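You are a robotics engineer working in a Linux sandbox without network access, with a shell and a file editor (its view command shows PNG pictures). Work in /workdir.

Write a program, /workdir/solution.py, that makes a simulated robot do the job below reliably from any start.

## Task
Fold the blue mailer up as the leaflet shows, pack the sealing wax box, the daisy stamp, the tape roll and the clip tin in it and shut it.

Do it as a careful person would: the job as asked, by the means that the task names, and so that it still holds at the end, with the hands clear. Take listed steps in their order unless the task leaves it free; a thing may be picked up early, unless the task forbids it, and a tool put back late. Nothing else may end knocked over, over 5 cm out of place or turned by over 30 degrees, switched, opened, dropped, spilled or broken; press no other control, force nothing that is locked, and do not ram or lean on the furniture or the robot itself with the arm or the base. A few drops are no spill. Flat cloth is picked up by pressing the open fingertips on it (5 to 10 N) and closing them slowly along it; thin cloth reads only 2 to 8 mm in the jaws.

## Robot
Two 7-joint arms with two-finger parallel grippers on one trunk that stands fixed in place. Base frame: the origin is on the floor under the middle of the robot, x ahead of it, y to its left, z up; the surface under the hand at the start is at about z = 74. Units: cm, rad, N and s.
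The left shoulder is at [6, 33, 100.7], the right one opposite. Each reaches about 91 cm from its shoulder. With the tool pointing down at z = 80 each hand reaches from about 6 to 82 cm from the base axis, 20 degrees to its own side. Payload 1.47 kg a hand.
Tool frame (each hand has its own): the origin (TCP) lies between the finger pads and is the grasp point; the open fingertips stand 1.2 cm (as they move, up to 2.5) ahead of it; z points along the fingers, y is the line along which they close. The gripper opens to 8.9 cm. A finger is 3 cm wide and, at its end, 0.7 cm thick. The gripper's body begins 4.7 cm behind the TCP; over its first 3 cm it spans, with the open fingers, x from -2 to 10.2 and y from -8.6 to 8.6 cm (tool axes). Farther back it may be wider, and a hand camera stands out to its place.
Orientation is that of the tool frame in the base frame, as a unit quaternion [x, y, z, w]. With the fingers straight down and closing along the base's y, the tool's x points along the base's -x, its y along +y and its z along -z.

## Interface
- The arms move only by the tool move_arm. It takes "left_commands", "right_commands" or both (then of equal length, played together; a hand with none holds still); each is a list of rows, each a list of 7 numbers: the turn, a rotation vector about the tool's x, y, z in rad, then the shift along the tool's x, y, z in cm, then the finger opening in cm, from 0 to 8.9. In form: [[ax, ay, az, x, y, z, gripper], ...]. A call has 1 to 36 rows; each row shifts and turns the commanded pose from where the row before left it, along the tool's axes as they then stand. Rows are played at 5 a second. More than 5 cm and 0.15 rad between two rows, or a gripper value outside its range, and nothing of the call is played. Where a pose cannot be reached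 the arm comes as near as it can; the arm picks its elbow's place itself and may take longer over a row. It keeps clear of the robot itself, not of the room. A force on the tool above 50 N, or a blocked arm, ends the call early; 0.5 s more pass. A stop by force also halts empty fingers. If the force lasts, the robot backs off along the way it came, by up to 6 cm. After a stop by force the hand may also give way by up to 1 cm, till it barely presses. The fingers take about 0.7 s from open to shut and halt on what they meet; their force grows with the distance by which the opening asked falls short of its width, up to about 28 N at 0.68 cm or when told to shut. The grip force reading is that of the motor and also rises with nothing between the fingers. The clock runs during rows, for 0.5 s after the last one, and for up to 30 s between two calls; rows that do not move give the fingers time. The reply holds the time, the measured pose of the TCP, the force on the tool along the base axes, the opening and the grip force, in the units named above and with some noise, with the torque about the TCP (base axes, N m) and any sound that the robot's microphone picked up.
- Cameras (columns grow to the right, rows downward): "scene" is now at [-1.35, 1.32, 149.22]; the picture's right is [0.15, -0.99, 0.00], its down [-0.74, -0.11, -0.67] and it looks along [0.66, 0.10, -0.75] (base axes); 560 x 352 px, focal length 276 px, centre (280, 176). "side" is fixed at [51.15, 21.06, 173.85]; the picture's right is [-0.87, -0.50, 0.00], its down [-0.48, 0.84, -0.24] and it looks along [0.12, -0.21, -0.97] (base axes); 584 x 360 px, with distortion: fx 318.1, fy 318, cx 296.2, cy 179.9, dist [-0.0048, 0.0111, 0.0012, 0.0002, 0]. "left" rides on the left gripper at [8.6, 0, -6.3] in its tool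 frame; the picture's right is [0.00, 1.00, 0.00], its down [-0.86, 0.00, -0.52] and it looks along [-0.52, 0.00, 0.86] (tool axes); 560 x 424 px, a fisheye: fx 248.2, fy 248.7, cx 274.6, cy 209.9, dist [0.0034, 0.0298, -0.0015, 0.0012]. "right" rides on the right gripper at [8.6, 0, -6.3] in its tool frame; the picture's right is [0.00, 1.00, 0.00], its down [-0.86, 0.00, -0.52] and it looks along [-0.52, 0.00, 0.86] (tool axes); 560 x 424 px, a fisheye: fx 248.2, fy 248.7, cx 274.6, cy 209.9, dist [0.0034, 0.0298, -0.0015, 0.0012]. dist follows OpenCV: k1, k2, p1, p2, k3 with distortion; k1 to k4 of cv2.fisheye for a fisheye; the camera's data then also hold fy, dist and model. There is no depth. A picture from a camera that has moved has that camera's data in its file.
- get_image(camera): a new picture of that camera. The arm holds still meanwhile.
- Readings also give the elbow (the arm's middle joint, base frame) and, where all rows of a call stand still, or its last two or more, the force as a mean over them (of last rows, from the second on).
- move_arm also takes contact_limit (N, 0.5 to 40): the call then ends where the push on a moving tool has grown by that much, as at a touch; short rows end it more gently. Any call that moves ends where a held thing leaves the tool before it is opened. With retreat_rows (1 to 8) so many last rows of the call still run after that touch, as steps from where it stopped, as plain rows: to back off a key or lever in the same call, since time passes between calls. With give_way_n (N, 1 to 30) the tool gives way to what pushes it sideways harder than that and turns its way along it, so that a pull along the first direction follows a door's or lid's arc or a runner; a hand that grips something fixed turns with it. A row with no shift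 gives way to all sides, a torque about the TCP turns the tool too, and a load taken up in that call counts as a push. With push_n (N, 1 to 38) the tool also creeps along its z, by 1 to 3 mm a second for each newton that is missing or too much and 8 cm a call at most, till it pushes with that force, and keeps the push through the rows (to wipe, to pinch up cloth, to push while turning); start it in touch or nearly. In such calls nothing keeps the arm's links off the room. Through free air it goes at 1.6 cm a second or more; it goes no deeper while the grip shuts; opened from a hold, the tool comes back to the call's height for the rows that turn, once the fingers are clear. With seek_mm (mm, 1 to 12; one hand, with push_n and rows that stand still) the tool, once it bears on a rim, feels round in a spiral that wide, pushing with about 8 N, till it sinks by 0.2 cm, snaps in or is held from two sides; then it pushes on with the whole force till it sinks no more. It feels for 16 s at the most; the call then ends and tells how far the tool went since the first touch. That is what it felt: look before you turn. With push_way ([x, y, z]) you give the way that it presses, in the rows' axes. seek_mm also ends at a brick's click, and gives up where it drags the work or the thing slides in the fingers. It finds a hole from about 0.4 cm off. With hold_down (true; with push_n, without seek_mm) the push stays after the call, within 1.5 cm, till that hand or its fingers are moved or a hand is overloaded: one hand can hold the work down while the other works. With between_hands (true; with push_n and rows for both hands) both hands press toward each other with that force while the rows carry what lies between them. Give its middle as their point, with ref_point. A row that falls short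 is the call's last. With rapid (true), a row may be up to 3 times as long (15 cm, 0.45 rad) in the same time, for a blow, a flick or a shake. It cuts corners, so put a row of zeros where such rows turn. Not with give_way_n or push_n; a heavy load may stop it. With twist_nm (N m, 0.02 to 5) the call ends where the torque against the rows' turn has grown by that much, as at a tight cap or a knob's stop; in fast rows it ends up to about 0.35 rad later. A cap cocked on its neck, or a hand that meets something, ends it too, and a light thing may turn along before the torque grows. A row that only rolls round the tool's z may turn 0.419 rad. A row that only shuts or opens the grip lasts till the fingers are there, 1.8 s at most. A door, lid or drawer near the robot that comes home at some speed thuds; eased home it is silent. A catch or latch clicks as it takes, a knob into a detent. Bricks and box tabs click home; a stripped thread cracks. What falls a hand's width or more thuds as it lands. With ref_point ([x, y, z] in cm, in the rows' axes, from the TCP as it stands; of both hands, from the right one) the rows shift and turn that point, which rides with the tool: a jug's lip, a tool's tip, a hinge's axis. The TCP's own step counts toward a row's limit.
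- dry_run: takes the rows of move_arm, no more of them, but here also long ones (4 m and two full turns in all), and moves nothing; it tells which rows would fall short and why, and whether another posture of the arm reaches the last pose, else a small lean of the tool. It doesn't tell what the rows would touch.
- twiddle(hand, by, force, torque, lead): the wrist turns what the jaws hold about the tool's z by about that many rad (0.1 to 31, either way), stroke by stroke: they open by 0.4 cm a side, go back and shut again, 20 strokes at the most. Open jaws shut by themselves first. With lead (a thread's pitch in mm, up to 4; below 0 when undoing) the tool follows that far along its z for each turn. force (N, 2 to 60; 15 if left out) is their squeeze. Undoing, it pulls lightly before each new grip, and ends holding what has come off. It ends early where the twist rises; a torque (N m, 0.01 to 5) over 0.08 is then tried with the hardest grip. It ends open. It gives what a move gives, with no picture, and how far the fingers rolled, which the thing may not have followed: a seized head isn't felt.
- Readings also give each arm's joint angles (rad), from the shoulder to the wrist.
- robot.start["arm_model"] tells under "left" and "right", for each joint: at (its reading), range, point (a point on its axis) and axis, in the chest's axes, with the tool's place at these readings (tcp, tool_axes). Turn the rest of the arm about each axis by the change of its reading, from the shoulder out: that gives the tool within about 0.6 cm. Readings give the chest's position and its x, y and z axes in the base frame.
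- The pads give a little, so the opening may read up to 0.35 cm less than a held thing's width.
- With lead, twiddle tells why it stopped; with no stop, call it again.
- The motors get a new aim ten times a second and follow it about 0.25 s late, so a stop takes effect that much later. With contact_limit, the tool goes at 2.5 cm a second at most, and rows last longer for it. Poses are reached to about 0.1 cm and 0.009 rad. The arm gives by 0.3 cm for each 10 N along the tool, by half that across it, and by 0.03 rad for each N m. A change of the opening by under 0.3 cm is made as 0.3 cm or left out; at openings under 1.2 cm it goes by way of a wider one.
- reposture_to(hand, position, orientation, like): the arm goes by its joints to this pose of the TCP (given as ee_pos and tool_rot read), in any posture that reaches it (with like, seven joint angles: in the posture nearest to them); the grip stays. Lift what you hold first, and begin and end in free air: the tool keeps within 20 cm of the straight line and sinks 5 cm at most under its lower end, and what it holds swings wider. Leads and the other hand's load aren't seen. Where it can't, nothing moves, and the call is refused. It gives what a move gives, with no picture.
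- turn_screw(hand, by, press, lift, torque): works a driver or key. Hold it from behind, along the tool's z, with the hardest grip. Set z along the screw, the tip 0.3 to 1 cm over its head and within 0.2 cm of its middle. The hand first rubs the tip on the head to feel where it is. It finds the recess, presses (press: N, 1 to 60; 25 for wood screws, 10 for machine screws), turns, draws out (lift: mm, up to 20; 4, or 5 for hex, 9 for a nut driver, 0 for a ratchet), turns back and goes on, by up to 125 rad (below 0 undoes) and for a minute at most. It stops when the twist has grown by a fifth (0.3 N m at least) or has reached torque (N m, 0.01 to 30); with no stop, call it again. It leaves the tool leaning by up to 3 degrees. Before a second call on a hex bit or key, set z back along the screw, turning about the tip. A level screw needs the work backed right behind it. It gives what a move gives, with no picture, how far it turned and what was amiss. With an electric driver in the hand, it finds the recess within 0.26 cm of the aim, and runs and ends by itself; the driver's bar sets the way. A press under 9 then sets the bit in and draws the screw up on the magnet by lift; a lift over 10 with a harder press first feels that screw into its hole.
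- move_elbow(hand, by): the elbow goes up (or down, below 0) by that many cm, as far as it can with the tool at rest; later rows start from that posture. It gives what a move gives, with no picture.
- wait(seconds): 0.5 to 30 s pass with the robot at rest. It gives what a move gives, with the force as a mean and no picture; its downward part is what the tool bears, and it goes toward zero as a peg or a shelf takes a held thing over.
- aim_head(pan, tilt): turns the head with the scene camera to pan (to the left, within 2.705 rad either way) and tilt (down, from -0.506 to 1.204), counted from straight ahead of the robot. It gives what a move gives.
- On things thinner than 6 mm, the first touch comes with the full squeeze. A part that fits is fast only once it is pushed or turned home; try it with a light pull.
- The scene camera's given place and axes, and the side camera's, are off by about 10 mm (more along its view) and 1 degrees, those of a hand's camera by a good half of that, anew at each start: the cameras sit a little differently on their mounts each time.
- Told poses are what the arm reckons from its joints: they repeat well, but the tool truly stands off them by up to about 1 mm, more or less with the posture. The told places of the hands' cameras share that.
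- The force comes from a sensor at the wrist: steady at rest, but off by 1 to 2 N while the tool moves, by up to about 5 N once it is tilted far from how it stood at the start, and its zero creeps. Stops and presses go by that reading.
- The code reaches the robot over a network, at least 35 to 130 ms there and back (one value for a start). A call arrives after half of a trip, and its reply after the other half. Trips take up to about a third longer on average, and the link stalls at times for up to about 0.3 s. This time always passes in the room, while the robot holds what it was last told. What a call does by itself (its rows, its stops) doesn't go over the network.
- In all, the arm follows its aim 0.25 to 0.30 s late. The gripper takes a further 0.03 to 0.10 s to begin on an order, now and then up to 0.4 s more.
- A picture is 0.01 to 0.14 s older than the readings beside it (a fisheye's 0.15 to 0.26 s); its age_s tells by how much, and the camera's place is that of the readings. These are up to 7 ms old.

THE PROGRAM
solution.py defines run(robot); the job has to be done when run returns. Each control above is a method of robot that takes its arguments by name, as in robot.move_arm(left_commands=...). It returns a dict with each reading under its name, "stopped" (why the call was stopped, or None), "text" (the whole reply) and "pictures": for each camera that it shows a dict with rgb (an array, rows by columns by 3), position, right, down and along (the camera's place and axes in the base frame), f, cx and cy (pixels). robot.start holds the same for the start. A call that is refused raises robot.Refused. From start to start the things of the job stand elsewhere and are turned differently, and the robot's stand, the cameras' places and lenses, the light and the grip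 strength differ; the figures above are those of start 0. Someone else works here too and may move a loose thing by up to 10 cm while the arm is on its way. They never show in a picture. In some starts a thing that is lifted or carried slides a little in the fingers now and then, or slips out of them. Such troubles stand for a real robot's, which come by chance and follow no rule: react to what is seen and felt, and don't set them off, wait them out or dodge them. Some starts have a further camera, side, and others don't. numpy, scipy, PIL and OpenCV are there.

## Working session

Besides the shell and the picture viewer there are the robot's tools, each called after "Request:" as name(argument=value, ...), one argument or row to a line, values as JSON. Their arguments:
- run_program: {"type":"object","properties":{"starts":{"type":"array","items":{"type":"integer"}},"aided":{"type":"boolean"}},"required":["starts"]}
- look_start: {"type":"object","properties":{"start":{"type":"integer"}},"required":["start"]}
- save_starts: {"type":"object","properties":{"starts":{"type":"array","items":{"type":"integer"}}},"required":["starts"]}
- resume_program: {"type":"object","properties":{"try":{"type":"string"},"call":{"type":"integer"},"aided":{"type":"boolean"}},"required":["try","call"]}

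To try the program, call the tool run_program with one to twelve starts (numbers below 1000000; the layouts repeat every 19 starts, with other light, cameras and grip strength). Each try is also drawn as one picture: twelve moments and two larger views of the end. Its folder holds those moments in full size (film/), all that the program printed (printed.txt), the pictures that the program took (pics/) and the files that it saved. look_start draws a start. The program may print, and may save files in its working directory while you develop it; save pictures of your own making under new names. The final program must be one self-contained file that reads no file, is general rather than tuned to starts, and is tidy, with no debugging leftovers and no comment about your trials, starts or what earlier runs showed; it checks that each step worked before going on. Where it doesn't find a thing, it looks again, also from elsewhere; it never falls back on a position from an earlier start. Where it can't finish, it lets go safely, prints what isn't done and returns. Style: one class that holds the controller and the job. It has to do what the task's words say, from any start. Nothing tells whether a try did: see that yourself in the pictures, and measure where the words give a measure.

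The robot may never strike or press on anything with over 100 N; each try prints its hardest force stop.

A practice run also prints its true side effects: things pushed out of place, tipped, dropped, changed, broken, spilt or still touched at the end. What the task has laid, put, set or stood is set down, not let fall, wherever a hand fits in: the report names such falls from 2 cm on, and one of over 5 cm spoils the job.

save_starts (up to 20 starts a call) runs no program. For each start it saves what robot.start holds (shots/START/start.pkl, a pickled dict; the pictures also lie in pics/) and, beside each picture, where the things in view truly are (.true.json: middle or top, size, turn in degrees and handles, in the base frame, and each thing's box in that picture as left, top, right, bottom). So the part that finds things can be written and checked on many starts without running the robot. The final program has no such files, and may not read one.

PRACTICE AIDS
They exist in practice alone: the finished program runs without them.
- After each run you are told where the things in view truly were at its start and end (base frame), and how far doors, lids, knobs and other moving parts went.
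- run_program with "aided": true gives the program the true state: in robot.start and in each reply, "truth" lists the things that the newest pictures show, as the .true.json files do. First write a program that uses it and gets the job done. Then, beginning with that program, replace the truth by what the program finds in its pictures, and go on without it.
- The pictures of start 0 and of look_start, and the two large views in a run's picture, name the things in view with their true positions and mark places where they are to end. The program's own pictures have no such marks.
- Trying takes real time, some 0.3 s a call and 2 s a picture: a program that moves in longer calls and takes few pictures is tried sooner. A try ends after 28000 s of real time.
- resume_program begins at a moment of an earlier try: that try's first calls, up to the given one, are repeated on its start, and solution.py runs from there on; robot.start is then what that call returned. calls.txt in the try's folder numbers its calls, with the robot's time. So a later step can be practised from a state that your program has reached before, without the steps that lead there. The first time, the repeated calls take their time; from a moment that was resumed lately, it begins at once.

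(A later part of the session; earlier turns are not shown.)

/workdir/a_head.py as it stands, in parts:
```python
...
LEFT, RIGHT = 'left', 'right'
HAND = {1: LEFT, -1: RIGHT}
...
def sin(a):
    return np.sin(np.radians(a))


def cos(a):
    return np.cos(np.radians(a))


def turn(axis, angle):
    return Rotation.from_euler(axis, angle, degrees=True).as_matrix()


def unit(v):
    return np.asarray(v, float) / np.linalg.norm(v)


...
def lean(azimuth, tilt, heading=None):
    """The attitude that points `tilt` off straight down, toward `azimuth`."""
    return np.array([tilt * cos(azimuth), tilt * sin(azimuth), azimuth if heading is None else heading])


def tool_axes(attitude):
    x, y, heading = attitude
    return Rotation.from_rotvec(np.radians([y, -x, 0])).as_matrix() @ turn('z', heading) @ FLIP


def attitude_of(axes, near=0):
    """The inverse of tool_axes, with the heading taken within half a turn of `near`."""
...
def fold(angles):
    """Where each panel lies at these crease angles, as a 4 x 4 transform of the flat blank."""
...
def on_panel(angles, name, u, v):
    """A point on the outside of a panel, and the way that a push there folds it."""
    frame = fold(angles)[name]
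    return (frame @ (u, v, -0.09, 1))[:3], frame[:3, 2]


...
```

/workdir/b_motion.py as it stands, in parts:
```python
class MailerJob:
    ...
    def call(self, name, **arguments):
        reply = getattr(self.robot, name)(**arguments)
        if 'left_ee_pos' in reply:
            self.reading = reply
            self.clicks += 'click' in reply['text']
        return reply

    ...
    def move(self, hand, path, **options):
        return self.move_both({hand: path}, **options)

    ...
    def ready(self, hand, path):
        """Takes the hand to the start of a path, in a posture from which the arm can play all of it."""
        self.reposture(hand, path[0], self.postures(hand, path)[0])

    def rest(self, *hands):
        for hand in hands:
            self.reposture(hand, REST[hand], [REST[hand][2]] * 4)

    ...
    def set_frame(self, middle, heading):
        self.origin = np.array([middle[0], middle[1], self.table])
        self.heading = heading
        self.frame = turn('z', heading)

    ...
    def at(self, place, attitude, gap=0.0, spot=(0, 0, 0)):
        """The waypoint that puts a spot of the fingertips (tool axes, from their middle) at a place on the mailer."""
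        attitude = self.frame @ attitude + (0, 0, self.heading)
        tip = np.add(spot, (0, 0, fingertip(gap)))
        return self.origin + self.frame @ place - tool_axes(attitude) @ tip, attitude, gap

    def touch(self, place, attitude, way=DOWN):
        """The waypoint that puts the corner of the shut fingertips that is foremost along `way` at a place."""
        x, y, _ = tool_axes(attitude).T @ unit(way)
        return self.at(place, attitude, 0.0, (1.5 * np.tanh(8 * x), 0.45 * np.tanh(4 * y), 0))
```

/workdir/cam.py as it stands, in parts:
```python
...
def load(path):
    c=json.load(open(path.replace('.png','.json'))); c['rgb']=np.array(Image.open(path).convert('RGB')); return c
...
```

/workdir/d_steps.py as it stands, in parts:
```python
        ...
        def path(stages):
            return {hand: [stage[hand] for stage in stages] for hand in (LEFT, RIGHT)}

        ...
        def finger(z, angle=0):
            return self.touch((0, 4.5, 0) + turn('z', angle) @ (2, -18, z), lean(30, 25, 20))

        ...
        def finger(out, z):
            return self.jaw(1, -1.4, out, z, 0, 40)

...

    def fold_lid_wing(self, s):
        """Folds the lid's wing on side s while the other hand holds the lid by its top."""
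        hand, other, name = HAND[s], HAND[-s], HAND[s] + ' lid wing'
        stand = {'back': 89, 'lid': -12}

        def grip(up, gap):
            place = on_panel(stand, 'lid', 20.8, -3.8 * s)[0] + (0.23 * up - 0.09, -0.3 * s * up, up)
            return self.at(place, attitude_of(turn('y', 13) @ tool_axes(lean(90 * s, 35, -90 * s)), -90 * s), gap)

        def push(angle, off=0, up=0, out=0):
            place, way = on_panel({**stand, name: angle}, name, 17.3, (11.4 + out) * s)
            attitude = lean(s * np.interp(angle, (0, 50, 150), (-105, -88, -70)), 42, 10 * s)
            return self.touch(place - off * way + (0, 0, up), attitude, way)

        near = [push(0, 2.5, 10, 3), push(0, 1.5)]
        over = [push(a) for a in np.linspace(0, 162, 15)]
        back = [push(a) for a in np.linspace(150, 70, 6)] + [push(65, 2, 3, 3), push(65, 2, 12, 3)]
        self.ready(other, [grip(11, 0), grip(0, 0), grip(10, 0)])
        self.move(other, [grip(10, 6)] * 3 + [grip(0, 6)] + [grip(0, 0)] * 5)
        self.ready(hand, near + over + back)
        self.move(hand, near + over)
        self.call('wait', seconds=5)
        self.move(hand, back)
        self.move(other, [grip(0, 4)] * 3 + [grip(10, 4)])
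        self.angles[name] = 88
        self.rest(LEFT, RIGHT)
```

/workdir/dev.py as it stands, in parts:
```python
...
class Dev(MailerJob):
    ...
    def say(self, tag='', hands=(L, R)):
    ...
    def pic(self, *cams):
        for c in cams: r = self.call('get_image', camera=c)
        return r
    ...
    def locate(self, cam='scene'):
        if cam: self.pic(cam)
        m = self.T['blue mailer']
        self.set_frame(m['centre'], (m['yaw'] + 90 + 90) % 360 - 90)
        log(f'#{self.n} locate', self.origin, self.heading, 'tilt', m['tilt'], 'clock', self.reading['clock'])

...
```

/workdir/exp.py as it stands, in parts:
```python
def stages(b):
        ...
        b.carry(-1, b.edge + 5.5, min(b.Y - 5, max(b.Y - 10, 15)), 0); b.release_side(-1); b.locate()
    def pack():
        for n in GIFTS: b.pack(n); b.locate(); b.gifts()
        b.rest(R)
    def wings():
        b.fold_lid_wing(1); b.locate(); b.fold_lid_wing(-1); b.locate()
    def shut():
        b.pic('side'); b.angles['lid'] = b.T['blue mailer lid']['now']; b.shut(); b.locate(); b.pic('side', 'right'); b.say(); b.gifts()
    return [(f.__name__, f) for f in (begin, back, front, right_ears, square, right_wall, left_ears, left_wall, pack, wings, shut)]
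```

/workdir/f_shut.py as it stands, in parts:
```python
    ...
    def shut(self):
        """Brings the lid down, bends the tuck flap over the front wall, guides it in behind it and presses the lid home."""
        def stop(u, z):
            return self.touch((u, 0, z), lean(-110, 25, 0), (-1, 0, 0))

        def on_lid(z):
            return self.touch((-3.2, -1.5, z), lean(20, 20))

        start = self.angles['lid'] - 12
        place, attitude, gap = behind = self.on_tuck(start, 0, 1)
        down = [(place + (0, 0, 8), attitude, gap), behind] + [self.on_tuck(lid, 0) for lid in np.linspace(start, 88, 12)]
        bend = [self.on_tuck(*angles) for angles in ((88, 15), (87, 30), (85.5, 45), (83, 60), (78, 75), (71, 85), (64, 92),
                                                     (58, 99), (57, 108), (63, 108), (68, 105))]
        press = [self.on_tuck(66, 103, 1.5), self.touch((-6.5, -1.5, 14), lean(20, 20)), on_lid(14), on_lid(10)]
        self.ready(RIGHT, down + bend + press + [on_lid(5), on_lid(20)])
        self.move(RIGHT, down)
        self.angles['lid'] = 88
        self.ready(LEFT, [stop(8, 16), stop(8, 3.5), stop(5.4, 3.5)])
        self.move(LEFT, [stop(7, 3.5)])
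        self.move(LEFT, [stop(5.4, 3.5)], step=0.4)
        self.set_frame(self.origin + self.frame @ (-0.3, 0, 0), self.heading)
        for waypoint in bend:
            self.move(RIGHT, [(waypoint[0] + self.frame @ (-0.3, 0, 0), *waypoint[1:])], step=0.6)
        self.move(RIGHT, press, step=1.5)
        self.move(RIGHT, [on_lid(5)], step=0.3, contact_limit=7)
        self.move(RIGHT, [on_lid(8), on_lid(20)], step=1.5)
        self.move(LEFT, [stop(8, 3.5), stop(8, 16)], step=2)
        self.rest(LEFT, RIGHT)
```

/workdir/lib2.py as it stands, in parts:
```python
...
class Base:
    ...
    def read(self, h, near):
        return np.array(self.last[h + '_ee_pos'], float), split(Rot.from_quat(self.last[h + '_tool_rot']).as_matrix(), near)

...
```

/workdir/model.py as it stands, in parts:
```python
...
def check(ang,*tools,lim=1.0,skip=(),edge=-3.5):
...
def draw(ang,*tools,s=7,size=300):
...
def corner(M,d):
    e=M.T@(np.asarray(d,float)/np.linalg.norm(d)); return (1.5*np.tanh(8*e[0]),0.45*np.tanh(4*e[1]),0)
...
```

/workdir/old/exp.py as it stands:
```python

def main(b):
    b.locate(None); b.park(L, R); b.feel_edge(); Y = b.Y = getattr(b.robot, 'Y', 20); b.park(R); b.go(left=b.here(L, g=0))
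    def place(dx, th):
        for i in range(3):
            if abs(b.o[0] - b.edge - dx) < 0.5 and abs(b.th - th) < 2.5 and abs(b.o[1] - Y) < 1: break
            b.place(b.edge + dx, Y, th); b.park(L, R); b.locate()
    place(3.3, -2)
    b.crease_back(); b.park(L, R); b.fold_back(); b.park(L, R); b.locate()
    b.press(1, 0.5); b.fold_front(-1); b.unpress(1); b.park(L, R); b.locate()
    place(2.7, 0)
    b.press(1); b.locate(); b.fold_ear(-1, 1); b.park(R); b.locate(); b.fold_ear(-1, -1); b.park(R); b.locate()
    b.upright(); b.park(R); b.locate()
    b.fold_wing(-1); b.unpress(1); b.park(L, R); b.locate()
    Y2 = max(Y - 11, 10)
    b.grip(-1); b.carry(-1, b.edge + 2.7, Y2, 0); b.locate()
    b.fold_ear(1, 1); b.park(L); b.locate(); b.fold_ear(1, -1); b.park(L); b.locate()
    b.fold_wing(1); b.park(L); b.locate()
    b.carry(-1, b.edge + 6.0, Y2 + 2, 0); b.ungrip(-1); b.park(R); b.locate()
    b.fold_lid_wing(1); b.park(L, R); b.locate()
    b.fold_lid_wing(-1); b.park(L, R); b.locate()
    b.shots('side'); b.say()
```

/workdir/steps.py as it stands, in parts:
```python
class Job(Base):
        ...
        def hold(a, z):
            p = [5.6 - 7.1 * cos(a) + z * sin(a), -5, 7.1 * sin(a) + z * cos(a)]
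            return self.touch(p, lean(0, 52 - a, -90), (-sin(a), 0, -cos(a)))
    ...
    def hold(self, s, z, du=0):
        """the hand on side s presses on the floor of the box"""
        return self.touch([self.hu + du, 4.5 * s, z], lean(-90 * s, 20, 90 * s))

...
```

View /workdir/runs/046_start12/film/08_437s.png

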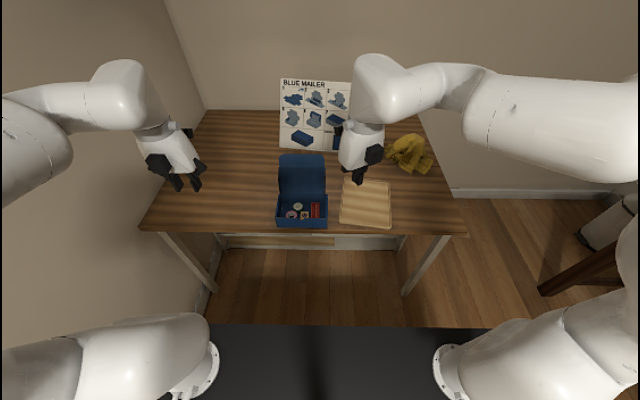

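```bash
cd /workdir && cat > tmp/chk.py <<'EOF'
import sys; sys.path.insert(0,'/workdir')
import numpy as np, model as m
exec(open('/workdir/a_head.py').read())
def on_tuck(lid,tuck,off=0):
    place, way = on_panel({'back': 90, 'lid': lid, 'tuck': tuck}, 'tuck', 25.2, -1.5)
    azimuth, tilt = (np.interp(lid + tuck, (20, 90, 140, 172), values) for values in ((80, 25, 20, 20), (50, 22, 30, 20)))
    att=lean(azimuth, tilt, np.interp(lid + tuck, (20, 90), (0, 20))); M=tool_axes(att)
    return place-off*way, M, 0, m.corner(M,way)
base=dict(front=88,back=90,earfL=90,earfR=90,earbL=90,earbR=90,outerL=90,outerR=90,topL=90,topR=90,innerL=90,innerR=90,wingL=96,wingR=96)
for lid in np.linspace(-27,88,12):
    t=on_tuck(lid,0); print(round(lid), t[0].round(1), m.check({**base,'lid':max(lid,-15)},t))
EOF
python3 tmp/chk.py; python3 - <<'EOF'
import json
d=json.load(open('/workdir/shots/12/pics/000_side.true.json'))
for t in (d if isinstance(d,list) else d.get('things',d)): print(t)
EOF
```

```text
-27 [12.  -1.5 18.1] 
-17 [ 9.7 -1.5 19.1] 0pad+/tuck X0.5, 0link+/tuck 0.2, 0pad-/tuck X0.4, 0link-/tuck 0.8
-6 [ 7.2 -1.5 19.6] 0pad+/tuck X0.5, 0link+/tuck 0.2, 0pad-/tuck X0.4, 0link-/tuck 0.9
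4 [ 4.6 -1.5 19.7] 0pad+/tuck X0.2, 0link+/tuck 0.5, 0pad-/tuck X0.1
15 [ 2.1 -1.5 19.2] 0pad+/tuck 0.0, 0link+/tuck 0.8, 0pad-/tuck 0.1
25 [-0.3 -1.5 18.4] 0pad+/tuck 0.0, 0pad-/tuck 0.2
36 [-2.5 -1.5 17.1] 0pad+/tuck 0.0, 0pad-/tuck 0.2
46 [-4.4 -1.5 15.4] 0pad+/tuck 0.0, 0pad-/tuck 0.2
57 [-6.  -1.5 13.5] 0pad+/tuck 0.0, 0pad-/tuck 0.1
67 [-7.3 -1.5 11.2] 0pad+/tuck 0.0, 0pad-/tuck 0.1
78 [-8.1 -1.5  8.8] 0pad+/tuck 0.1, 0pad-/tuck 0.1
88 [-8.4 -1.5  6.3] 0pad+/tuck 0.1, 0pad-/tuck 0.1
{'name': 'blue mailer', 'centre': [59.0, 17.5, 74.1], 'size': [18.1, 11.2, 0.2], 'yaw': -72.0, 'tilt': 0, 'foot_top_z': [74.0, 74.2], 'box': [227, 165, 291, 208]}
{'name': 'sealing wax box', 'centre': [56.3, -18.9, 75.4], 'size': [8.0, 3.2, 2.0], 'yaw': 168.0, 'tilt': 0, 'foot_top_z': [74.4, 76.4], 'box': [368, 209, 390, 239]}
{'name': 'blue mailer inside', 'top': [59.4, 17.7, 74.2], 'size': [14.2, 8.6], 'yaw': -72.0}
{'name': 'daisy stamp', 'centre': [67.8, -12.3, 75.5], 'size': [4.0, 3.0, 2.2], 'yaw': 75.0, 'tilt': 0, 'foot_top_z': [74.4, 76.6], 'box': [355, 173, 372, 189]}
{'name': 'tape roll', 'centre': [66.7, -20.3, 75.4], 'size': [4.2, 4.0, 2.0], 'yaw': 82.0, 'tilt': 0, 'foot_top_z': [74.4, 76.4], 'box': [381, 183, 398, 199]}
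{'name': 'clip tin', 'centre': [56.9, -10.9, 75.4], 'size': [4.3, 4.3, 2.0], 'yaw': 97.0, 'tilt': 0, 'foot_top_z': [74.4, 76.4], 'box': [344, 208, 360, 224]}
{'name': 'gift tray', 'centre': [61.3, -15.5, 74.6], 'size': [19.0, 24.0, 1.2], 'yaw': 82.0, 'tilt': 0, 'foot_top_z': [74.0, 75.2], 'box': [326, 157, 412, 255]}
{'name': 'blue mailer front wall', 'centre': [51.0, 14.9, 74.1], 'moves': 'turns', 'axis': [-0.31, 0.95, 0.0], 'pivot': [53.7, 15.8, 74.1], 'now': 0.0, 'shut_open': [90.0, 0.0], 'box': [230, 203, 291, 227]}
{'name': 'blue mailer left front ear', 'centre': [47.6, 25.7, 74.1], 'handles': [[47.4, 27.7, 74.1]], 'moves': 'turns', 'axis': [0.95, 0.31, 0.0], 'pivot': [48.2, 23.3, 74.1], 'now': -0.0, 'shut_open': [90.0, 0.0], 'box': [212, 208, 230, 227]}
{'name': 'blue mailer right front ear', 'centre': [54.6, 4.2, 74.1], 'handles': [[55.6, 2.5, 74.1]], 'moves': 'turns', 'axis': [-0.95, -0.31, 0.0], 'pivot': [53.7, 6.5, 74.1], 'now': -0.0, 'shut_open': [90.0, 0.0], 'box': [290, 203, 308, 222]}
{'name': 'blue mailer left outer wall', 'centre': [55.3, 28.9, 74.1], 'moves': 'turns', 'axis': [0.95, 0.31, 0.0], 'pivot': [56.2, 26.2, 74.1], 'now': -0.0, 'shut_open': [90.0, 0.0], 'box': [208, 170, 229, 210]}
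{'name': 'blue mailer right inner wall', 'centre': [64.6, 0.4, 74.1], 'handles': [[65.2, -1.6, 74.1]], 'moves': 'turns', 'axis': [-0.95, -0.31, 0.0], 'pivot': [63.7, 3.0, 74.1], 'now': 0.0, 'shut_open': [90.0, 0.0], 'box': [308, 164, 330, 200]}
{'name': 'blue mailer left wall top', 'centre': [54.3, 31.8, 74.1], 'moves': 'turns', 'axis': [0.95, 0.31, 0.0], 'pivot': [54.4, 31.6, 74.1], 'now': 0.0, 'shut_open': [90.0, 0.0], 'box': [206, 173, 209, 208]}
{'name': 'blue mailer right wall top', 'centre': [63.7, 3.3, 74.1], 'moves': 'turns', 'axis': [-0.95, -0.31, 0.0], 'pivot': [63.6, 3.5, 74.1], 'now': 0.0, 'shut_open': [90.0, 0.0], 'box': [307, 165, 312, 201]}
{'name': 'blue mailer right outer wall', 'centre': [62.7, 6.2, 74.1], 'moves': 'turns', 'axis': [-0.95, -0.31, 0.0], 'pivot': [61.8, 8.9, 74.1], 'now': -0.0, 'shut_open': [90.0, 0.0], 'box': [288, 164, 310, 203]}
{'name': 'blue mailer left inner wall', 'centre': [53.4, 34.7, 74.1], 'handles': [[52.8, 36.7, 74.1]], 'moves': 'turns', 'axis': [0.95, 0.31, 0.0], 'pivot': [54.3, 32.0, 74.1], 'now': 0.0, 'shut_open': [90.0, 0.0], 'box': [188, 173, 208, 209]}
```

```bash
cd /workdir
python3 - <<'EOF'
import re
s=open('d_steps.py').read()
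i=s.index('    def fold_lid_wing')
s=s[:i]+'''    def on_lid(self, s, lid, gap, off=0):
        """The fingers of the hand on side s astride the lid's top, `off` cm short of their hold."""
        frame = fold({'back': 89, 'lid': lid})['lid']
        attitude = attitude_of(turn('y', 1 - lid) @ tool_axes(lean(-90 * s, 35, 90 * s)), 90 * s)
        return self.at((frame @ (20.8 + off, (3.8 + 0.3 * off) * s, 0, 1))[:3], attitude, gap)

    def hold_lid(self, s, then=()):
        lid = self.angles['lid']
        self.ready(HAND[s], [self.on_lid(s, lid, 0, 11), self.on_lid(s, lid, 0), *then, self.on_lid(s, lid, 0, 10)][:-1 if then else None])
        self.move(HAND[s], [self.on_lid(s, lid, 6, 10)] * 3 + [self.on_lid(s, lid, 6)] + [self.on_lid(s, lid, 0)] * 5)

    def release_lid(self, s):
        self.move(HAND[s], [self.on_lid(s, self.angles['lid'], 4, off) for off in (0, 0, 0, 10)])

    def fold_lid_wing(self, s):
        """Folds the lid's wing on side s while the other hand holds the lid by its top."""
        hand, name = HAND[s], HAND[s] + ' lid wing'

        def push(angle, off=0, up=0, out=0):
            place, way = on_panel({'back': 89, 'lid': self.angles['lid'], name: angle}, name, 17.3, (11.4 + out) * s)
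            attitude = lean(s * np.interp(angle, (0, 50, 150), (-105, -88, -70)), 42, 10 * s)
            return self.touch(place - off * way + (0, 0, up), attitude, way)

        near = [push(0, 2.5, 10, 3), push(0, 1.5)]
        over = [push(a) for a in np.linspace(0, 162, 15)]
        back = [push(a) for a in np.linspace(150, 70, 6)] + [push(65, 2, 3, 3), push(65, 2, 12, 3)]
        self.hold_lid(-s)
        self.ready(hand, near + over + back)
        self.move(hand, near + over)
        self.call('wait', seconds=5)
        self.move(hand, back)
        self.release_lid(-s)
        self.angles[name] = 88
        self.rest(LEFT, RIGHT)

    def lower_lid(self):
        """Takes the lid by its top, slides the box away from the table's edge and creases the lid half down."""
        swing = [self.on_lid(1, a, 0) for a in (*np.linspace(self.angles['lid'], 75, 12), *np.linspace(70, 42, 4))]
        swing = [(place + self.frame @ (4, 0, 0), *others) for place, *others in swing]
        self.hold_lid(1, swing)
        self.move(LEFT, swing[:12], step=1.5)
        self.call('wait', seconds=4)
        self.move(LEFT, swing[12:], step=1.5)
        self.set_frame(self.origin + self.frame @ (4, 0, 0), self.heading)
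        self.angles['lid'] = 42
        self.release_lid(1)
        self.rest(LEFT)
'''
open('d_steps.py','w').write(s)
s=open('f_shut.py').read()
s=s.replace("""        azimuth, tilt = (np.interp(lid + tuck, (20, 90, 140, 172), values) for values in ((80, 25, 20, 20), (50, 22, 30, 20)))
        return self.touch(place - off * way, lean(azimuth, tilt, np.interp(lid + tuck, (20, 90), (0, 20))), way)""",
"""        return self.touch(place - off * way, lean(20, np.interp(lid + tuck, (30, 90, 140, 172), (8, 22, 30, 20))), way)""")
s=s.replace("on_lid(","top(").replace("self.angles['lid'] - 12","self.angles['lid'] - 6").replace("np.linspace(start, 88, 12)","np.linspace(start, 88, 7)")
s=s.replace("        self.move(RIGHT, down)\n","        for w in down: self.move(RIGHT, [w], step=1.5)\n")
open('f_shut.py','w').write(s)
s=open('exp.py').read()
s=s.replace("""        b.pic('side'); b.angles['lid'] = b.T['blue mailer lid']['now']; b.shut()""","""        b.pic('side'); b.angles['lid'] = b.T['blue mailer lid']['now']; b.lower_lid(); b.locate()
    def tuck():
        b.pic('side'); b.angles['lid'] = b.T['blue mailer lid']['now']; b.shut()""").replace("wings, shut)]","wings, shut, tuck)]")
open('exp.py','w').write(s)
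EOF
./mk 046 shut
```

```text
runs/046_start12 == shut after call 183
```

Request:
resume_program(
  try="046_start12",
  call=183,
  aided=true,
)

```text
start 12: the program ran to its end; ended at 510 s after 45 calls; force stops 0; side effects: none; picture: runs/047_start12/film.png
truly, at the start (base frame, cm): blue mailer middle [59.0, 17.5, 74.1], turned -72.0 degrees; sealing wax box middle [56.3, -18.9, 75.4], turned 168.0 degrees; blue mailer inside top [59.4, 17.7, 74.2], turned -72.0 degrees; daisy stamp middle [67.8, -12.3, 75.5], turned 75.0 degrees; tape roll middle [66.7, -20.3, 75.4], turned 82.0 degrees; clip tin middle [56.9, -10.9, 75.4], turned 97.0 degrees; gift tray middle [61.3, -15.5, 74.6], turned 82.0 degrees; blue mailer front wall middle [51.0, 14.9, 74.1], turned to 0.0 degrees (shut 90.0, open 0.0); blue mailer left front ear middle [47.6, 25.7, 74.1], turned to -0.0 degrees (shut 90.0, open 0.0); blue mailer right front ear middle [54.6, 4.2, 74.1], turned to -0.0 degrees (shut 90.0, open 0.0); blue mailer left outer wall middle [55.3, 28.9, 74.1], turned to -0.0 degrees (shut 90.0, open 0.0); blue mailer right inner wall middle [64.6, 0.4, 74.1], turned to 0.0 degrees (shut 90.0, open 0.0); blue mailer left wall top middle [54.3, 31.8, 74.1], turned to 0.0 degrees (shut 90.0, open 0.0); blue mailer right wall top middle [63.7, 3.3, 74.1], turned to 0.0 degrees (shut 90.0, open 0.0); blue mailer right outer wall middle [62.7, 6.2, 74.1], turned to -0.0 degrees (shut 90.0, open 0.0); blue mailer left inner wall middle [53.4, 34.7, 74.1], turned to 0.0 degrees (shut 90.0, open 0.0)
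truly, at the end (base frame, cm): blue mailer middle [60.2, 8.9, 74.1], turned -82.0 degrees; sealing wax box middle [59.4, 4.2, 75.2], turned -170.0 degrees; blue mailer inside top [60.6, 8.9, 74.2], turned -82.0 degrees; daisy stamp middle [56.9, 7.7, 75.3], turned -172.0 degrees; tape roll middle [56.1, 13.1, 75.2], turned 99.0 degrees; clip tin middle [59.8, 11.2, 75.2], turned 115.0 degrees; blue mailer tuck flap middle [54.6, 8.1, 87.5], turned to 0.9 degrees (shut 90.0, open 0.0); blue mailer right lid wing middle [60.9, 0.9, 81.3], turned to 95.7 degrees (shut 90.0, open 0.0); blue mailer right wall top middle [61.4, 0.1, 79.8], turned to 89.9 degrees (shut 90.0, open 0.0); blue mailer right front ear middle [58.3, -0.3, 76.8], turned to 89.5 degrees (shut 90.0, open 0.0); blue mailer lid middle [61.2, 9.0, 82.9], turned to 54.4 degrees (shut 90.0, open 0.0); blue mailer right outer wall middle [61.4, -0.1, 77.0], turned to 89.6 degrees (shut 90.0, open 0.0); blue mailer right inner wall middle [61.4, 0.3, 77.0], turned to 90.2 degrees (shut 90.0, open 0.0); blue mailer front wall middle [54.7, 8.1, 76.9], turned to 90.5 degrees (shut 90.0, open 0.0); blue mailer left lid wing middle [58.7, 16.8, 81.3], turned to 95.6 degrees (shut 90.0, open 0.0); blue mailer right back ear middle [64.5, 0.5, 76.7], turned to 89.5 degrees (shut 90.0, open 0.0)
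truly, parts that move: blue mailer front wall turns from 90 (shut) to 0 (open) degrees: 0 at the start, 0 to 91.1 on the way, 90.5 at the end; blue mailer left front ear turns from 90 (shut) to 0 (open) degrees: -0 at the start, -0 to -0 on the way, -0 at the end; blue mailer right front ear turns from 90 (shut) to 0 (open) degrees: -0 at the start, -0 to 89.5 on the way, 89.5 at the end; blue mailer left outer wall turns from 90 (shut) to 0 (open) degrees: -0 at the start, -0 to 89.6 on the way, 89.6 at the end; blue mailer right inner wall turns from 90 (shut) to 0 (open) degrees: 0 at the start, 0 to 90.4 on the way, 90.2 at the end; blue mailer left wall top turns from 90 (shut) to 0 (open) degrees: 0 at the start, 0 to 88 on the way, 87.8 at the end; blue mailer right wall top turns from 90 (shut) to 0 (open) degrees: 0 at the start, 0 to 90.1 on the way, 89.9 at the end; blue mailer right outer wall turns from 90 (shut) to 0 (open) degrees: -0 at the start, -0 to 89.6 on the way, 89.6 at the end
```

```bash
cd /workdir && ./lg | cut -c1-200
```

```text
== /workdir/runs/047_start12
== shut after call 183
#185 hold_lid ready l [-0.1 0.7 0.3 1.0 0.4 1.6 1.7] off 0.0 cost [0.0 0.4 0.0 0.0 0.0 0.0 0.0 0.3 2.2] 
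#186 hold_lid: L[8.4 3.7 15.0] F[0.7 0.8 2.0] g0.2 | [0.1 0.1 0.1] y0 t0 
#187 lower_lid: L[0.6 3.8 8.4] F[0.1 1.6 -1.5] g0.2 | [4.4 -0.1 0.1] y0 t0 front 91, lid 73
#188 wait:  | [4.4 -0.1 0.1] y0 t0 
#189 lower_lid: L[3.5 3.7 12.9] F[0.5 0.8 -1.6] g0.2 | [4.3 -0.1 0.1] y0 t0 lid 41
#190 release_lid: L[-7.0 6.8 20.5] F[0.7 1.3 -1.7] g4.0 | [0.3 -0.1 0.1] y0 t0 
#192 locate [58.7  8.5 74. ] 0.0 tilt 0 clock 460.8
== tuck after call 192
#194 shut ready r [0.7 0.5 -0.0 1.2 -0.1 1.3 0.3] off 0.0 cost [0.0 0.0 0.0 0.0 0.0 0.0 0.0 0.1 0.1] 
#195 shut: R[0.0 -1.4 26.1] F[0.0 0.4 -0.1] | [0.0 0.0 0.1] y0 t0 
#196 shut: R[0.0 -1.4 18.0] F[-0.1 0.6 -0.2] | [0.0 0.0 0.1] y0 t0 
#197 shut: R[-0.8 -1.3 17.5] F[-0.2 0.3 0.1] | [0.0 0.0 0.1] y0 t0 
#198 shut: R[-2.6 -1.3 16.2] F[-0.3 0.4 -0.2] | [0.0 0.0 0.1] y0 t0 lid 44
#199 shut: R[-4.1 -1.3 14.7] F[0.0 0.1 0.1] | [0.0 0.0 0.1] y0 t0 lid 52
#200 shut: R[-5.2 -1.2 12.9] F[0.1 0.5 0.5] | [0.0 0.0 0.1] y0 t0 lid 61
#201 shut: R[-6.2 -1.1 11.0] F[0.2 0.2 0.3] | [0.0 0.0 0.1] y0 t0 lid 69
#202 shut: R[-6.8 -1.1 9.0] F[-0.2 0.3 0.2] | [0.0 0.0 0.1] y0 t0 lid 78
#203 shut: R[-7.1 -1.0 6.9] F[0.2 0.6 0.4] | [0.0 0.0 0.1] y0 t0 lid 87
#204 shut ready l [-0.0 0.8 0.4 1.0 0.1 1.3 0.2] off 0.0 cost [0.0 0.0 0.0 0.0 0.0 0.0 0.0 0.3 4.1] 
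#205 shut: L[8.5 -0.1 3.3] F[0.8 1.0 -0.3] | [0.0 0.0 0.1] y0 t0 
#206 shut: L[6.8 -0.2 3.2] F[1.6 0.3 -0.3] | [-0.3 -0.1 0.1] y0 t0 
#207 shut: R[-7.2 -0.9 6.1] F[0.5 0.9 1.8] | [-0.0 -0.1 0.3] y0 t2 tuck flap 8
#208 shut: R[-8.2 -0.9 5.2] F[-1.9 2.2 5.1] | [-0.1 -0.1 1.3] y0 t13 tuck flap 15
#209 shut: R[-8.9 -1.6 3.8] F[-0.5 1.0 0.5] | [1.2 0.4 3.0] y9 t32 tuck flap 1
#210 shut: R[-8.6 -1.6 3.7] F[-3.9 0.8 2.2] | [1.3 0.4 3.1] y9 t32 tuck flap 4, lid 88
#211 shut: R[-7.8 -1.7 4.3] F[-1.7 0.1 0.4] | [1.4 0.4 3.1] y9 t33 tuck flap 2
#212 shut: R[-7.3 -1.6 5.5] F[-0.5 0.4 0.4] | [1.3 0.4 3.1] y9 t33 lid 85
#213 shut: R[-6.9 -1.6 6.7] F[-0.4 0.4 0.1] | [1.3 0.4 3.1] y9 t33 lid 80
#214 shut: R[-6.3 -1.6 7.6] F[-0.6 0.8 0.1] | [1.3 0.4 3.1] y9 t33 lid 77
#215 shut: R[-5.8 -1.5 7.7] F[-0.3 0.6 0.1] | [1.3 0.4 3.1] y9 t33 
#216 shut: R[-6.0 -1.6 6.7] F[-0.3 0.3 0.7] | [1.3 0.4 3.1] y9 t33 lid 82
#217 shut: R[-6.3 -1.6 5.8] F[-0.1 0.7 0.7] | [1.3 0.4 3.1] y9 t33 lid 86
#218 shut: R[-1.6 -1.0 10.5] F[-0.4 0.5 0.0] | [1.3 0.4 3.1] y9 t33 lid 65
#219 shut: R[-1.8 -0.9 8.3] F[-0.6 0.5 1.2] | [1.4 0.4 3.1] y9 t32 lid 88
   !! stopped in row 12 (right hand): the force on the tool changed by as much as was asked; the commanded pose now lies on the row's line, as far along as the tool got []
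#220 shut: R[-1.9 -1.0 20.5] F[-0.4 0.4 -0.7] | [1.4 0.4 3.1] y9 t32 lid 56
#221 shut: L[9.5 -0.1 15.9] F[0.9 0.6 -0.6] | [1.8 0.4 0.1] y8 t0 lid 54
#224 locate [60.2  8.9 74. ] 8.0 tilt 0 clock 509.0
#226 : L[-14.3 29.3 27.6] F[0.5 -0.1 -0.1] R[-17.4 -14.7 27.6] F[-0.3 0.2 -0.2] | [0.0 0.0 0.1] y0 t0 
gifts [('seali', '[-1.4 -4.5 1.2]', -178, 0), ('daisy', '[-3.4 -0.7 1.3]', -180, 0), ('tape ', '[-3.5 4.7 1.2]', 91, 0), ('clip ', '[-0.1 2.3 1.2]', 107, 0)]
```

```bash
cd /workdir && cat > tmp/chk.py <<'EOF'
import sys; sys.path.insert(0,'/workdir')
import numpy as np, model as m, cv2
exec(open('/workdir/a_head.py').read())
def on_tuck(lid,tuck,att,off=0):
    place, way = on_panel({'back': 90, 'lid': lid, 'tuck': tuck}, 'tuck', 25.2, 0)
    M=tool_axes(att)
    return place-off*way, M, 0, m.corner(M,way)
base=dict(front=88,back=90,earfL=90,earfR=90,earbL=90,earbR=90,outerL=90,outerR=90,topL=90,topR=90,innerL=90,innerR=90,wingL=96,wingR=96)
def ridge(az,t,slope=40):
    z=tool_axes(lean(az,t))[:,2]; n=np.array([sin(slope),0,cos(slope)])
    x=unit(np.cross(z,n)); x*=np.sign(x[0]); M=np.c_[x,np.cross(z,x),z]
    return np.array([5.69,0,5.78]),M,0,(0,0.45*np.tanh(4*(M.T@-n)[1]),0)
for az,t in ((-90,37),(-100,37),(-90,45)):
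  Lt=ridge(az,t); print(az,t,attitude_of(Lt[1]).round(0),Lt[1][:,0].round(2))
  for att in (lean(0,25,-90),lean(30,30,-90),lean(30,30,-60)):
    for lid,tk in ((88,0),(83,60),(57,108),(68,105)):
        print('  ',att.round(0),lid,tk,m.check({**base,'lid':lid,'tuck':tk},on_tuck(lid,tk,att),Lt,edge=-9.5))
cv2.imwrite('/workdir/tmp/a.png',m.draw({**base,'lid':57,'tuck':108},on_tuck(57,108,lean(30,30,-90)),ridge(-90,37),s=9,size=380))
EOF
python3 tmp/chk.py
```

```text
-90 37 [  0. -37.  54.] [ 0.58  0.65 -0.49]
   [ 25.   0. -90.] 88 0 0pad+/tuck 0.0, 0pad-/tuck 0.3, 1pad+/back 0.5, 1pad+/lid 0.5, 1pad-/back 0.1, 1pad-/lid 0.1, hands 7.6
   [ 25.   0. -90.] 83 60 0pad+/tuck 0.3, 0pad-/tuck 0.0, 1pad+/back 0.5, 1pad+/lid 0.5, 1pad-/back 0.1, 1pad-/lid 0.1, hands 7.2
   [ 25.   0. -90.] 57 108 0pad+/tuck 0.4, 0pad-/tuck 0.0, 1pad+/back 0.5, 1pad+/lid 0.5, 1pad-/back 0.1, 1pad-/lid 0.0, hands 4.4
   [ 25.   0. -90.] 68 105 0pad+/front 0.2, 0pad+/tuck 0.5, 0pad-/front 0.8, 0pad-/tuck 0.0, 1pad+/back 0.5, 1pad+/lid 0.5, 1pad-/back 0.1, 1pad-/lid 0.1, hands 5.3
   [ 26.  15. -90.] 88 0 0pad+/tuck 0.0, 0pad-/tuck 0.3, 1pad+/back 0.5, 1pad+/lid 0.5, 1pad-/back 0.1, 1pad-/lid 0.1, hands 8.2
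   [ 26.  15. -90.] 83 60 0pad+/tuck 0.3, 0pad-/tuck 0.0, 1pad+/back 0.5, 1pad+/lid 0.5, 1pad-/back 0.1, 1pad-/lid 0.1, hands 7.8
   [ 26.  15. -90.] 57 108 0pad+/tuck 0.4, 0pad-/tuck X0.0, 1pad+/back 0.5, 1pad+/lid 0.5, 1pad-/back 0.1, 1pad-/lid 0.0, hands 5.0
   [ 26.  15. -90.] 68 105 0pad+/front 0.2, 0pad+/tuck 0.4, 0pad-/front 0.7, 0pad-/tuck X0.0, 1pad+/back 0.5, 1pad+/lid 0.5, 1pad-/back 0.1, 1pad-/lid 0.1, hands 5.7
   [ 26.  15. -60.] 88 0 0pad+/tuck 0.0, 0pad-/tuck 0.3, 1pad+/back 0.5, 1pad+/lid 0.5, 1pad-/back 0.1, 1pad-/lid 0.1, hands 8.8
   [ 26.  15. -60.] 83 60 0pad+/tuck 0.2, 0pad-/tuck 0.0, 1pad+/back 0.5, 1pad+/lid 0.5, 1pad-/back 0.1, 1pad-/lid 0.1, hands 8.3
   [ 26.  15. -60.] 57 108 0pad+/tuck 0.4, 0pad-/tuck 0.0, 1pad+/back 0.5, 1pad+/lid 0.5, 1pad-/back 0.1, 1pad-/lid 0.0, hands 5.6
   [ 26.  15. -60.] 68 105 0pad+/front 0.1, 0pad+/tuck 0.4, 0pad-/front 0.4, 0pad-/tuck 0.0, 1pad+/back 0.5, 1pad+/lid 0.5, 1pad-/back 0.1, 1pad-/lid 0.1, hands 6.6
-100 37 [ -6. -36.  50.] [ 0.62  0.59 -0.52]
   [ 25.   0. -90.] 88 0 0pad+/tuck 0.0, 0pad-/tuck 0.3, 1pad+/back 0.5, 1pad+/lid 0.5, 1pad-/back 0.1, 1pad-/lid 0.1, hands 8.8
   [ 25.   0. -90.] 83 60 0pad+/tuck 0.3, 0pad-/tuck 0.0, 1pad+/back 0.5, 1pad+/lid 0.5, 1pad-/back 0.1, 1pad-/lid 0.1, hands 8.0
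   [ 25.   0. -90.] 57 108 0pad+/tuck 0.4, 0pad-/tuck 0.0, 1pad+/back 0.5, 1pad+/lid 0.5, 1pad-/back 0.1, 1pad-/lid 0.1, hands 5.4
   [ 25.   0. -90.] 68 105 0pad+/front 0.2, 0pad+/tuck 0.5, 0pad-/front 0.8, 0pad-/tuck 0.0, 1pad+/back 0.5, 1pad+/lid 0.5, 1pad-/back 0.1, 1pad-/lid 0.1, hands 6.4
   [ 26.  15. -90.] 88 0 0pad+/tuck 0.0, 0pad-/tuck 0.3, 1pad+/back 0.5, 1pad+/lid 0.5, 1pad-/back 0.1, 1pad-/lid 0.1, hands 9.3
   [ 26.  15. -90.] 83 60 0pad+/tuck 0.3, 0pad-/tuck 0.0, 1pad+/back 0.5, 1pad+/lid 0.5, 1pad-/back 0.1, 1pad-/lid 0.1, hands 8.7
   [ 26.  15. -90.] 57 108 0pad+/tuck 0.4, 0pad-/tuck X0.0, 1pad+/back 0.5, 1pad+/lid 0.5, 1pad-/back 0.1, 1pad-/lid 0.1, hands 6.0
   [ 26.  15. -90.] 68 105 0pad+/front 0.2, 0pad+/tuck 0.4, 0pad-/front 0.7, 0pad-/tuck X0.0, 1pad+/back 0.5, 1pad+/lid 0.5, 1pad-/back 0.1, 1pad-/lid 0.1, hands 6.7
   [ 26.  15. -60.] 88 0 0pad+/tuck 0.0, 0pad-/tuck 0.3, 1pad+/back 0.5, 1pad+/lid 0.5, 1pad-/back 0.1, 1pad-/lid 0.1, hands 9.8
   [ 26.  15. -60.] 83 60 0pad+/tuck 0.2, 0pad-/tuck 0.0, 1pad+/back 0.5, 1pad+/lid 0.5, 1pad-/back 0.1, 1pad-/lid 0.1, hands 9.2
   [ 26.  15. -60.] 57 108 0pad+/tuck 0.4, 0pad-/tuck 0.0, 1pad+/back 0.5, 1pad+/lid 0.5, 1pad-/back 0.1, 1pad-/lid 0.1, hands 6.7
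   [ 26.  15. -60.] 68 105 0pad+/front 0.1, 0pad+/tuck 0.4, 0pad-/front 0.4, 0pad-/tuck 0.0, 1pad+/back 0.5, 1pad+/lid 0.5, 1pad-/back 0.1, 1pad-/lid 0.1, hands 7.5
-90 45 [  0. -45.  50.] [ 0.64  0.54 -0.54]
   [ 25.   0. -90.] 88 0 0pad+/tuck 0.0, 0pad-/tuck 0.3, 1pad+/back 0.5, 1pad+/lid 0.5, 1pad-/back 0.0, 1pad-/lid 0.0, hands 7.8
   [ 25.   0. -90.] 83 60 0pad+/tuck 0.3, 0pad-/tuck 0.0, 1pad+/back 0.5, 1pad+/lid 0.5, 1pad-/back 0.0, 1pad-/lid 0.0, hands 7.8
   [ 25.   0. -90.] 57 108 0pad+/tuck 0.4, 0pad-/tuck 0.0, 1pad+/back 0.5, 1pad+/lid 0.5, 1pad-/back 0.0, 1pad-/lid 0.0, 1link-/lid 0.3, 1link-/wingL 1.0, 1body/lid 0.7, 1body/wingL 0.8, hands 4.7
   [ 25.   0. -90.] 68 105 0pad+/front 0.2, 0pad+/tuck 0.5, 0pad-/front 0.8, 0pad-/tuck 0.0, 1pad+/back 0.5, 1pad+/lid 0.5, 1pad-/back 0.0, 1pad-/lid 0.0, 1link-/lid 0.9, hands 5.3
   [ 26.  15. -90.] 88 0 0pad+/tuck 0.0, 0pad-/tuck 0.3, 1pad+/back 0.5, 1pad+/lid 0.5, 1pad-/back 0.0, 1pad-/lid 0.0, hands 8.4
   [ 26.  15. -90.] 83 60 0pad+/tuck 0.3, 0pad-/tuck 0.0, 1pad+/back 0.5, 1pad+/lid 0.5, 1pad-/back 0.0, 1pad-/lid 0.0, hands 8.2
   [ 26.  15. -90.] 57 108 0pad+/tuck 0.4, 0pad-/tuck X0.0, 1pad+/back 0.5, 1pad+/lid 0.5, 1pad-/back 0.0, 1pad-/lid 0.0, 1link-/lid 0.3, 1link-/wingL 1.0, 1body/lid 0.7, 1body/wingL 0.8, hands 5.7
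   [ 26.  15. -90.] 68 105 0pad+/front 0.2, 0pad+/tuck 0.4, 0pad-/front 0.7, 0pad-/tuck X0.0, 1pad+/back 0.5, 1pad+/lid 0.5, 1pad-/back 0.0, 1pad-/lid 0.0, 1link-/lid 0.9, hands 6.1
   [ 26.  15. -60.] 88 0 0pad+/tuck 0.0, 0pad-/tuck 0.3, 1pad+/back 0.5, 1pad+/lid 0.5, 1pad-/back 0.0, 1pad-/lid 0.0, hands 9.1
   [ 26.  15. -60.] 83 60 0pad+/tuck 0.2, 0pad-/tuck 0.0, 1pad+/back 0.5, 1pad+/lid 0.5, 1pad-/back 0.0, 1pad-/lid 0.0, hands 8.9
   [ 26.  15. -60.] 57 108 0pad+/tuck 0.4, 0pad-/tuck 0.0, 1pad+/back 0.5, 1pad+/lid 0.5, 1pad-/back 0.0, 1pad-/lid 0.0, 1link-/lid 0.3, 1link-/wingL 1.0, 1body/lid 0.7, 1body/wingL 0.8, hands 6.1
   [ 26.  15. -60.] 68 105 0pad+/front 0.1, 0pad+/tuck 0.4, 0pad-/front 0.4, 0pad-/tuck 0.0, 1pad+/back 0.5, 1pad+/lid 0.5, 1pad-/back 0.0, 1pad-/lid 0.0, 1link-/lid 0.9, hands 6.9
```

View /workdir/tmp/a.png

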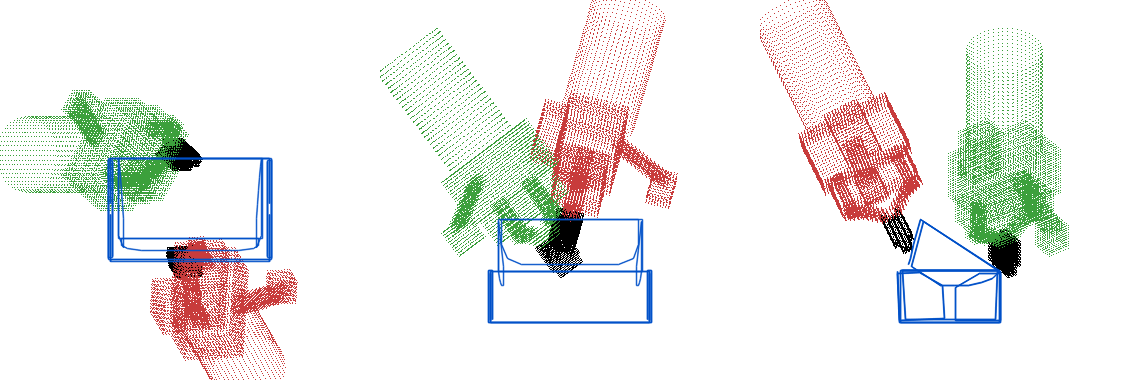

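```bash
cd /workdir && cat > f_shut.py <<'EOF'

    # ---- Shutting

    def on_tuck(self, lid, tuck, off=0):
        """The right fingertips against the outside of the tuck flap, at these angles of lid and flap."""
        place, way = on_panel({'back': 90, 'lid': lid, 'tuck': tuck}, 'tuck', 25.2, 0)
        return self.touch(place - off * way, lean(0, np.interp(lid + tuck, (30, 90), (8, 25)), -90), way)

    def shut(self):
        """Brings the lid down, bends the tuck flap over the front wall, guides it in behind it and presses the lid home."""
        def ridge(u, up=0):
            return self.at((5.69 + u, 0.7 * up, 5.78 + up), lean(-90, 35, 55), 0, (0, -0.45, 0))

        def top(z):
            return self.touch((-3.6, 0, z), lean(0, 15, -90))

        start = self.angles['lid'] - 6
        place, attitude, gap = behind = self.on_tuck(start, 0, 1)
        down = [(place + (0, 0, 8), attitude, gap), behind] + [self.on_tuck(lid, 0) for lid in np.linspace(start, 87, 7)]
        bend = [self.on_tuck(*angles) for angles in ((88, 15), (87, 30), (85.5, 45), (83, 60), (78, 75), (71, 85), (64, 92),
                                                     (58, 99), (57, 108), (63, 108), (68, 105))]
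        press = [self.on_tuck(66, 103, 1.5), self.touch((-7, 0, 14), lean(0, 20, -90)), top(14), top(10)]
        self.ready(RIGHT, down + bend + press + [top(5), top(20)])
        self.move(RIGHT, down, step=1.5)
        self.angles['lid'] = 88
        self.ready(LEFT, [ridge(2, 12), ridge(2), ridge(0), ridge(2, 12)])
        self.move(LEFT, [ridge(2, 1), ridge(1.2)])
        self.move(LEFT, [ridge(-0.3)], step=0.4)
        self.set_frame(self.origin + self.frame @ (-0.3, 0, 0), self.heading)
        for waypoint in bend:
            self.move(RIGHT, [(waypoint[0] + self.frame @ (-0.3, 0, 0), *waypoint[1:])], step=0.6); self.say('L', [LEFT])
        self.move(RIGHT, press, step=1.5)
        self.move(RIGHT, [top(5)], step=0.3, contact_limit=7)
        self.move(RIGHT, [top(8), top(20)], step=1.5)
        self.move(LEFT, [ridge(2, 1), ridge(2, 12)], step=2)
        self.rest(LEFT, RIGHT)
EOF
./mk 047 tuck
```

```text
runs/047_start12 == tuck after call 192
```

Request:
resume_program(
  try="047_start12",
  call=192,
  aided=true,
)

```text
start 12: the program ran to its end; ended at 505 s after 28 calls; force stops 0; side effects: none; picture: runs/048_start12/film.png
truly, at the start (base frame, cm): blue mailer middle [59.0, 17.5, 74.1], turned -72.0 degrees; sealing wax box middle [56.3, -18.9, 75.4], turned 168.0 degrees; blue mailer inside top [59.4, 17.7, 74.2], turned -72.0 degrees; daisy stamp middle [67.8, -12.3, 75.5], turned 75.0 degrees; tape roll middle [66.7, -20.3, 75.4], turned 82.0 degrees; clip tin middle [56.9, -10.9, 75.4], turned 97.0 degrees; gift tray middle [61.3, -15.5, 74.6], turned 82.0 degrees; blue mailer front wall middle [51.0, 14.9, 74.1], turned to 0.0 degrees (shut 90.0, open 0.0); blue mailer left front ear middle [47.6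, 25.7, 74.1], turned to -0.0 degrees (shut 90.0, open 0.0); blue mailer right front ear middle [54.6, 4.2, 74.1], turned to -0.0 degrees (shut 90.0, open 0.0); blue mailer left outer wall middle [55.3, 28.9, 74.1], turned to -0.0 degrees (shut 90.0, open 0.0); blue mailer right inner wall middle [64.6, 0.4, 74.1], turned to 0.0 degrees (shut 90.0, open 0.0); blue mailer left wall top middle [54.3, 31.8, 74.1], turned to 0.0 degrees (shut 90.0, open 0.0); blue mailer right wall top middle [63.7, 3.3, 74.1], turned to 0.0 degrees (shut 90.0, open 0.0); blue mailer right outer wall middle [62.7, 6.2, 74.1], turned to -0.0 degrees (shut 90.0, open 0.0); blue mailer left inner wall middle [53.4, 34.7, 74.1], turned to 0.0 degrees (shut 90.0, open 0.0)
truly, at the end (base frame, cm): blue mailer middle [58.4, 8.4, 74.1], turned -90.0 degrees; sealing wax box middle [58.7, 3.8, 75.2], turned -178.0 degrees; blue mailer inside top [58.8, 8.4, 74.2], turned -90.0 degrees; daisy stamp middle [56.1, 7.6, 75.3], turned -179.0 degrees; tape roll middle [56.3, 12.5, 75.2], turned 81.0 degrees; clip tin middle [60.7, 10.4, 75.2], turned 98.0 degrees; blue mailer tuck flap middle [52.2, 8.4, 86.5], turned to 17.3 degrees (shut 90.0, open 0.0); blue mailer right lid wing middle [58.0, 0.4, 81.1], turned to 95.7 degrees (shut 90.0, open 0.0); blue mailer right wall top middle [58.4, -0.4, 79.8], turned to 89.9 degrees (shut 90.0, open 0.0); blue mailer right front ear middle [55.3, -0.5, 76.8], turned to 89.5 degrees (shut 90.0, open 0.0); blue mailer lid middle [59.3, 8.4, 82.8], turned to 55.4 degrees (shut 90.0, open 0.0); blue mailer right outer wall middle [58.4, -0.7, 77.0], turned to 89.6 degrees (shut 90.0, open 0.0); blue mailer right inner wall middle [58.4, -0.2, 77.0], turned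 to 90.2 degrees (shut 90.0, open 0.0); blue mailer front wall middle [52.8, 8.4, 76.9], turned to 90.6 degrees (shut 90.0, open 0.0); blue mailer right back ear middle [61.5, -0.4, 76.7], turned to 89.5 degrees (shut 90.0, open 0.0); blue mailer left lid wing middle [57.9, 16.5, 81.1], turned to 95.7 degrees (shut 90.0, open 0.0)
truly, parts that move: blue mailer front wall turns from 90 (shut) to 0 (open) degrees: 0 at the start, 0 to 91.4 on the way, 90.6 at the end; blue mailer left front ear turns from 90 (shut) to 0 (open) degrees: -0 at the start, -0 to 89.8 on the way, 89.7 at the end; blue mailer right front ear turns from 90 (shut) to 0 (open) degrees: -0 at the start, -0 to 89.5 on the way, 89.5 at the end; blue mailer left outer wall turns from 90 (shut) to 0 (open) degrees: -0 at the start, -0 to 89.6 on the way, 89.6 at the end; blue mailer right inner wall turns from 90 (shut) to 0 (open) degrees: 0 at the start, 0 to 90.3 on the way, 90.2 at the end; blue mailer left wall top turns from 90 (shut) to 0 (open) degrees: 0 at the start, 0 to 87.9 on the way, 87.8 at the end; blue mailer right wall top turns from 90 (shut) to 0 (open) degrees: 0 at the start, 0 to 90 on the way, 89.9 at the end; blue mailer right outer wall turns from 90 (shut) to 0 (open) degrees: -0 at the start, -0 to 89.6 on the way, 89.6 at the end
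```

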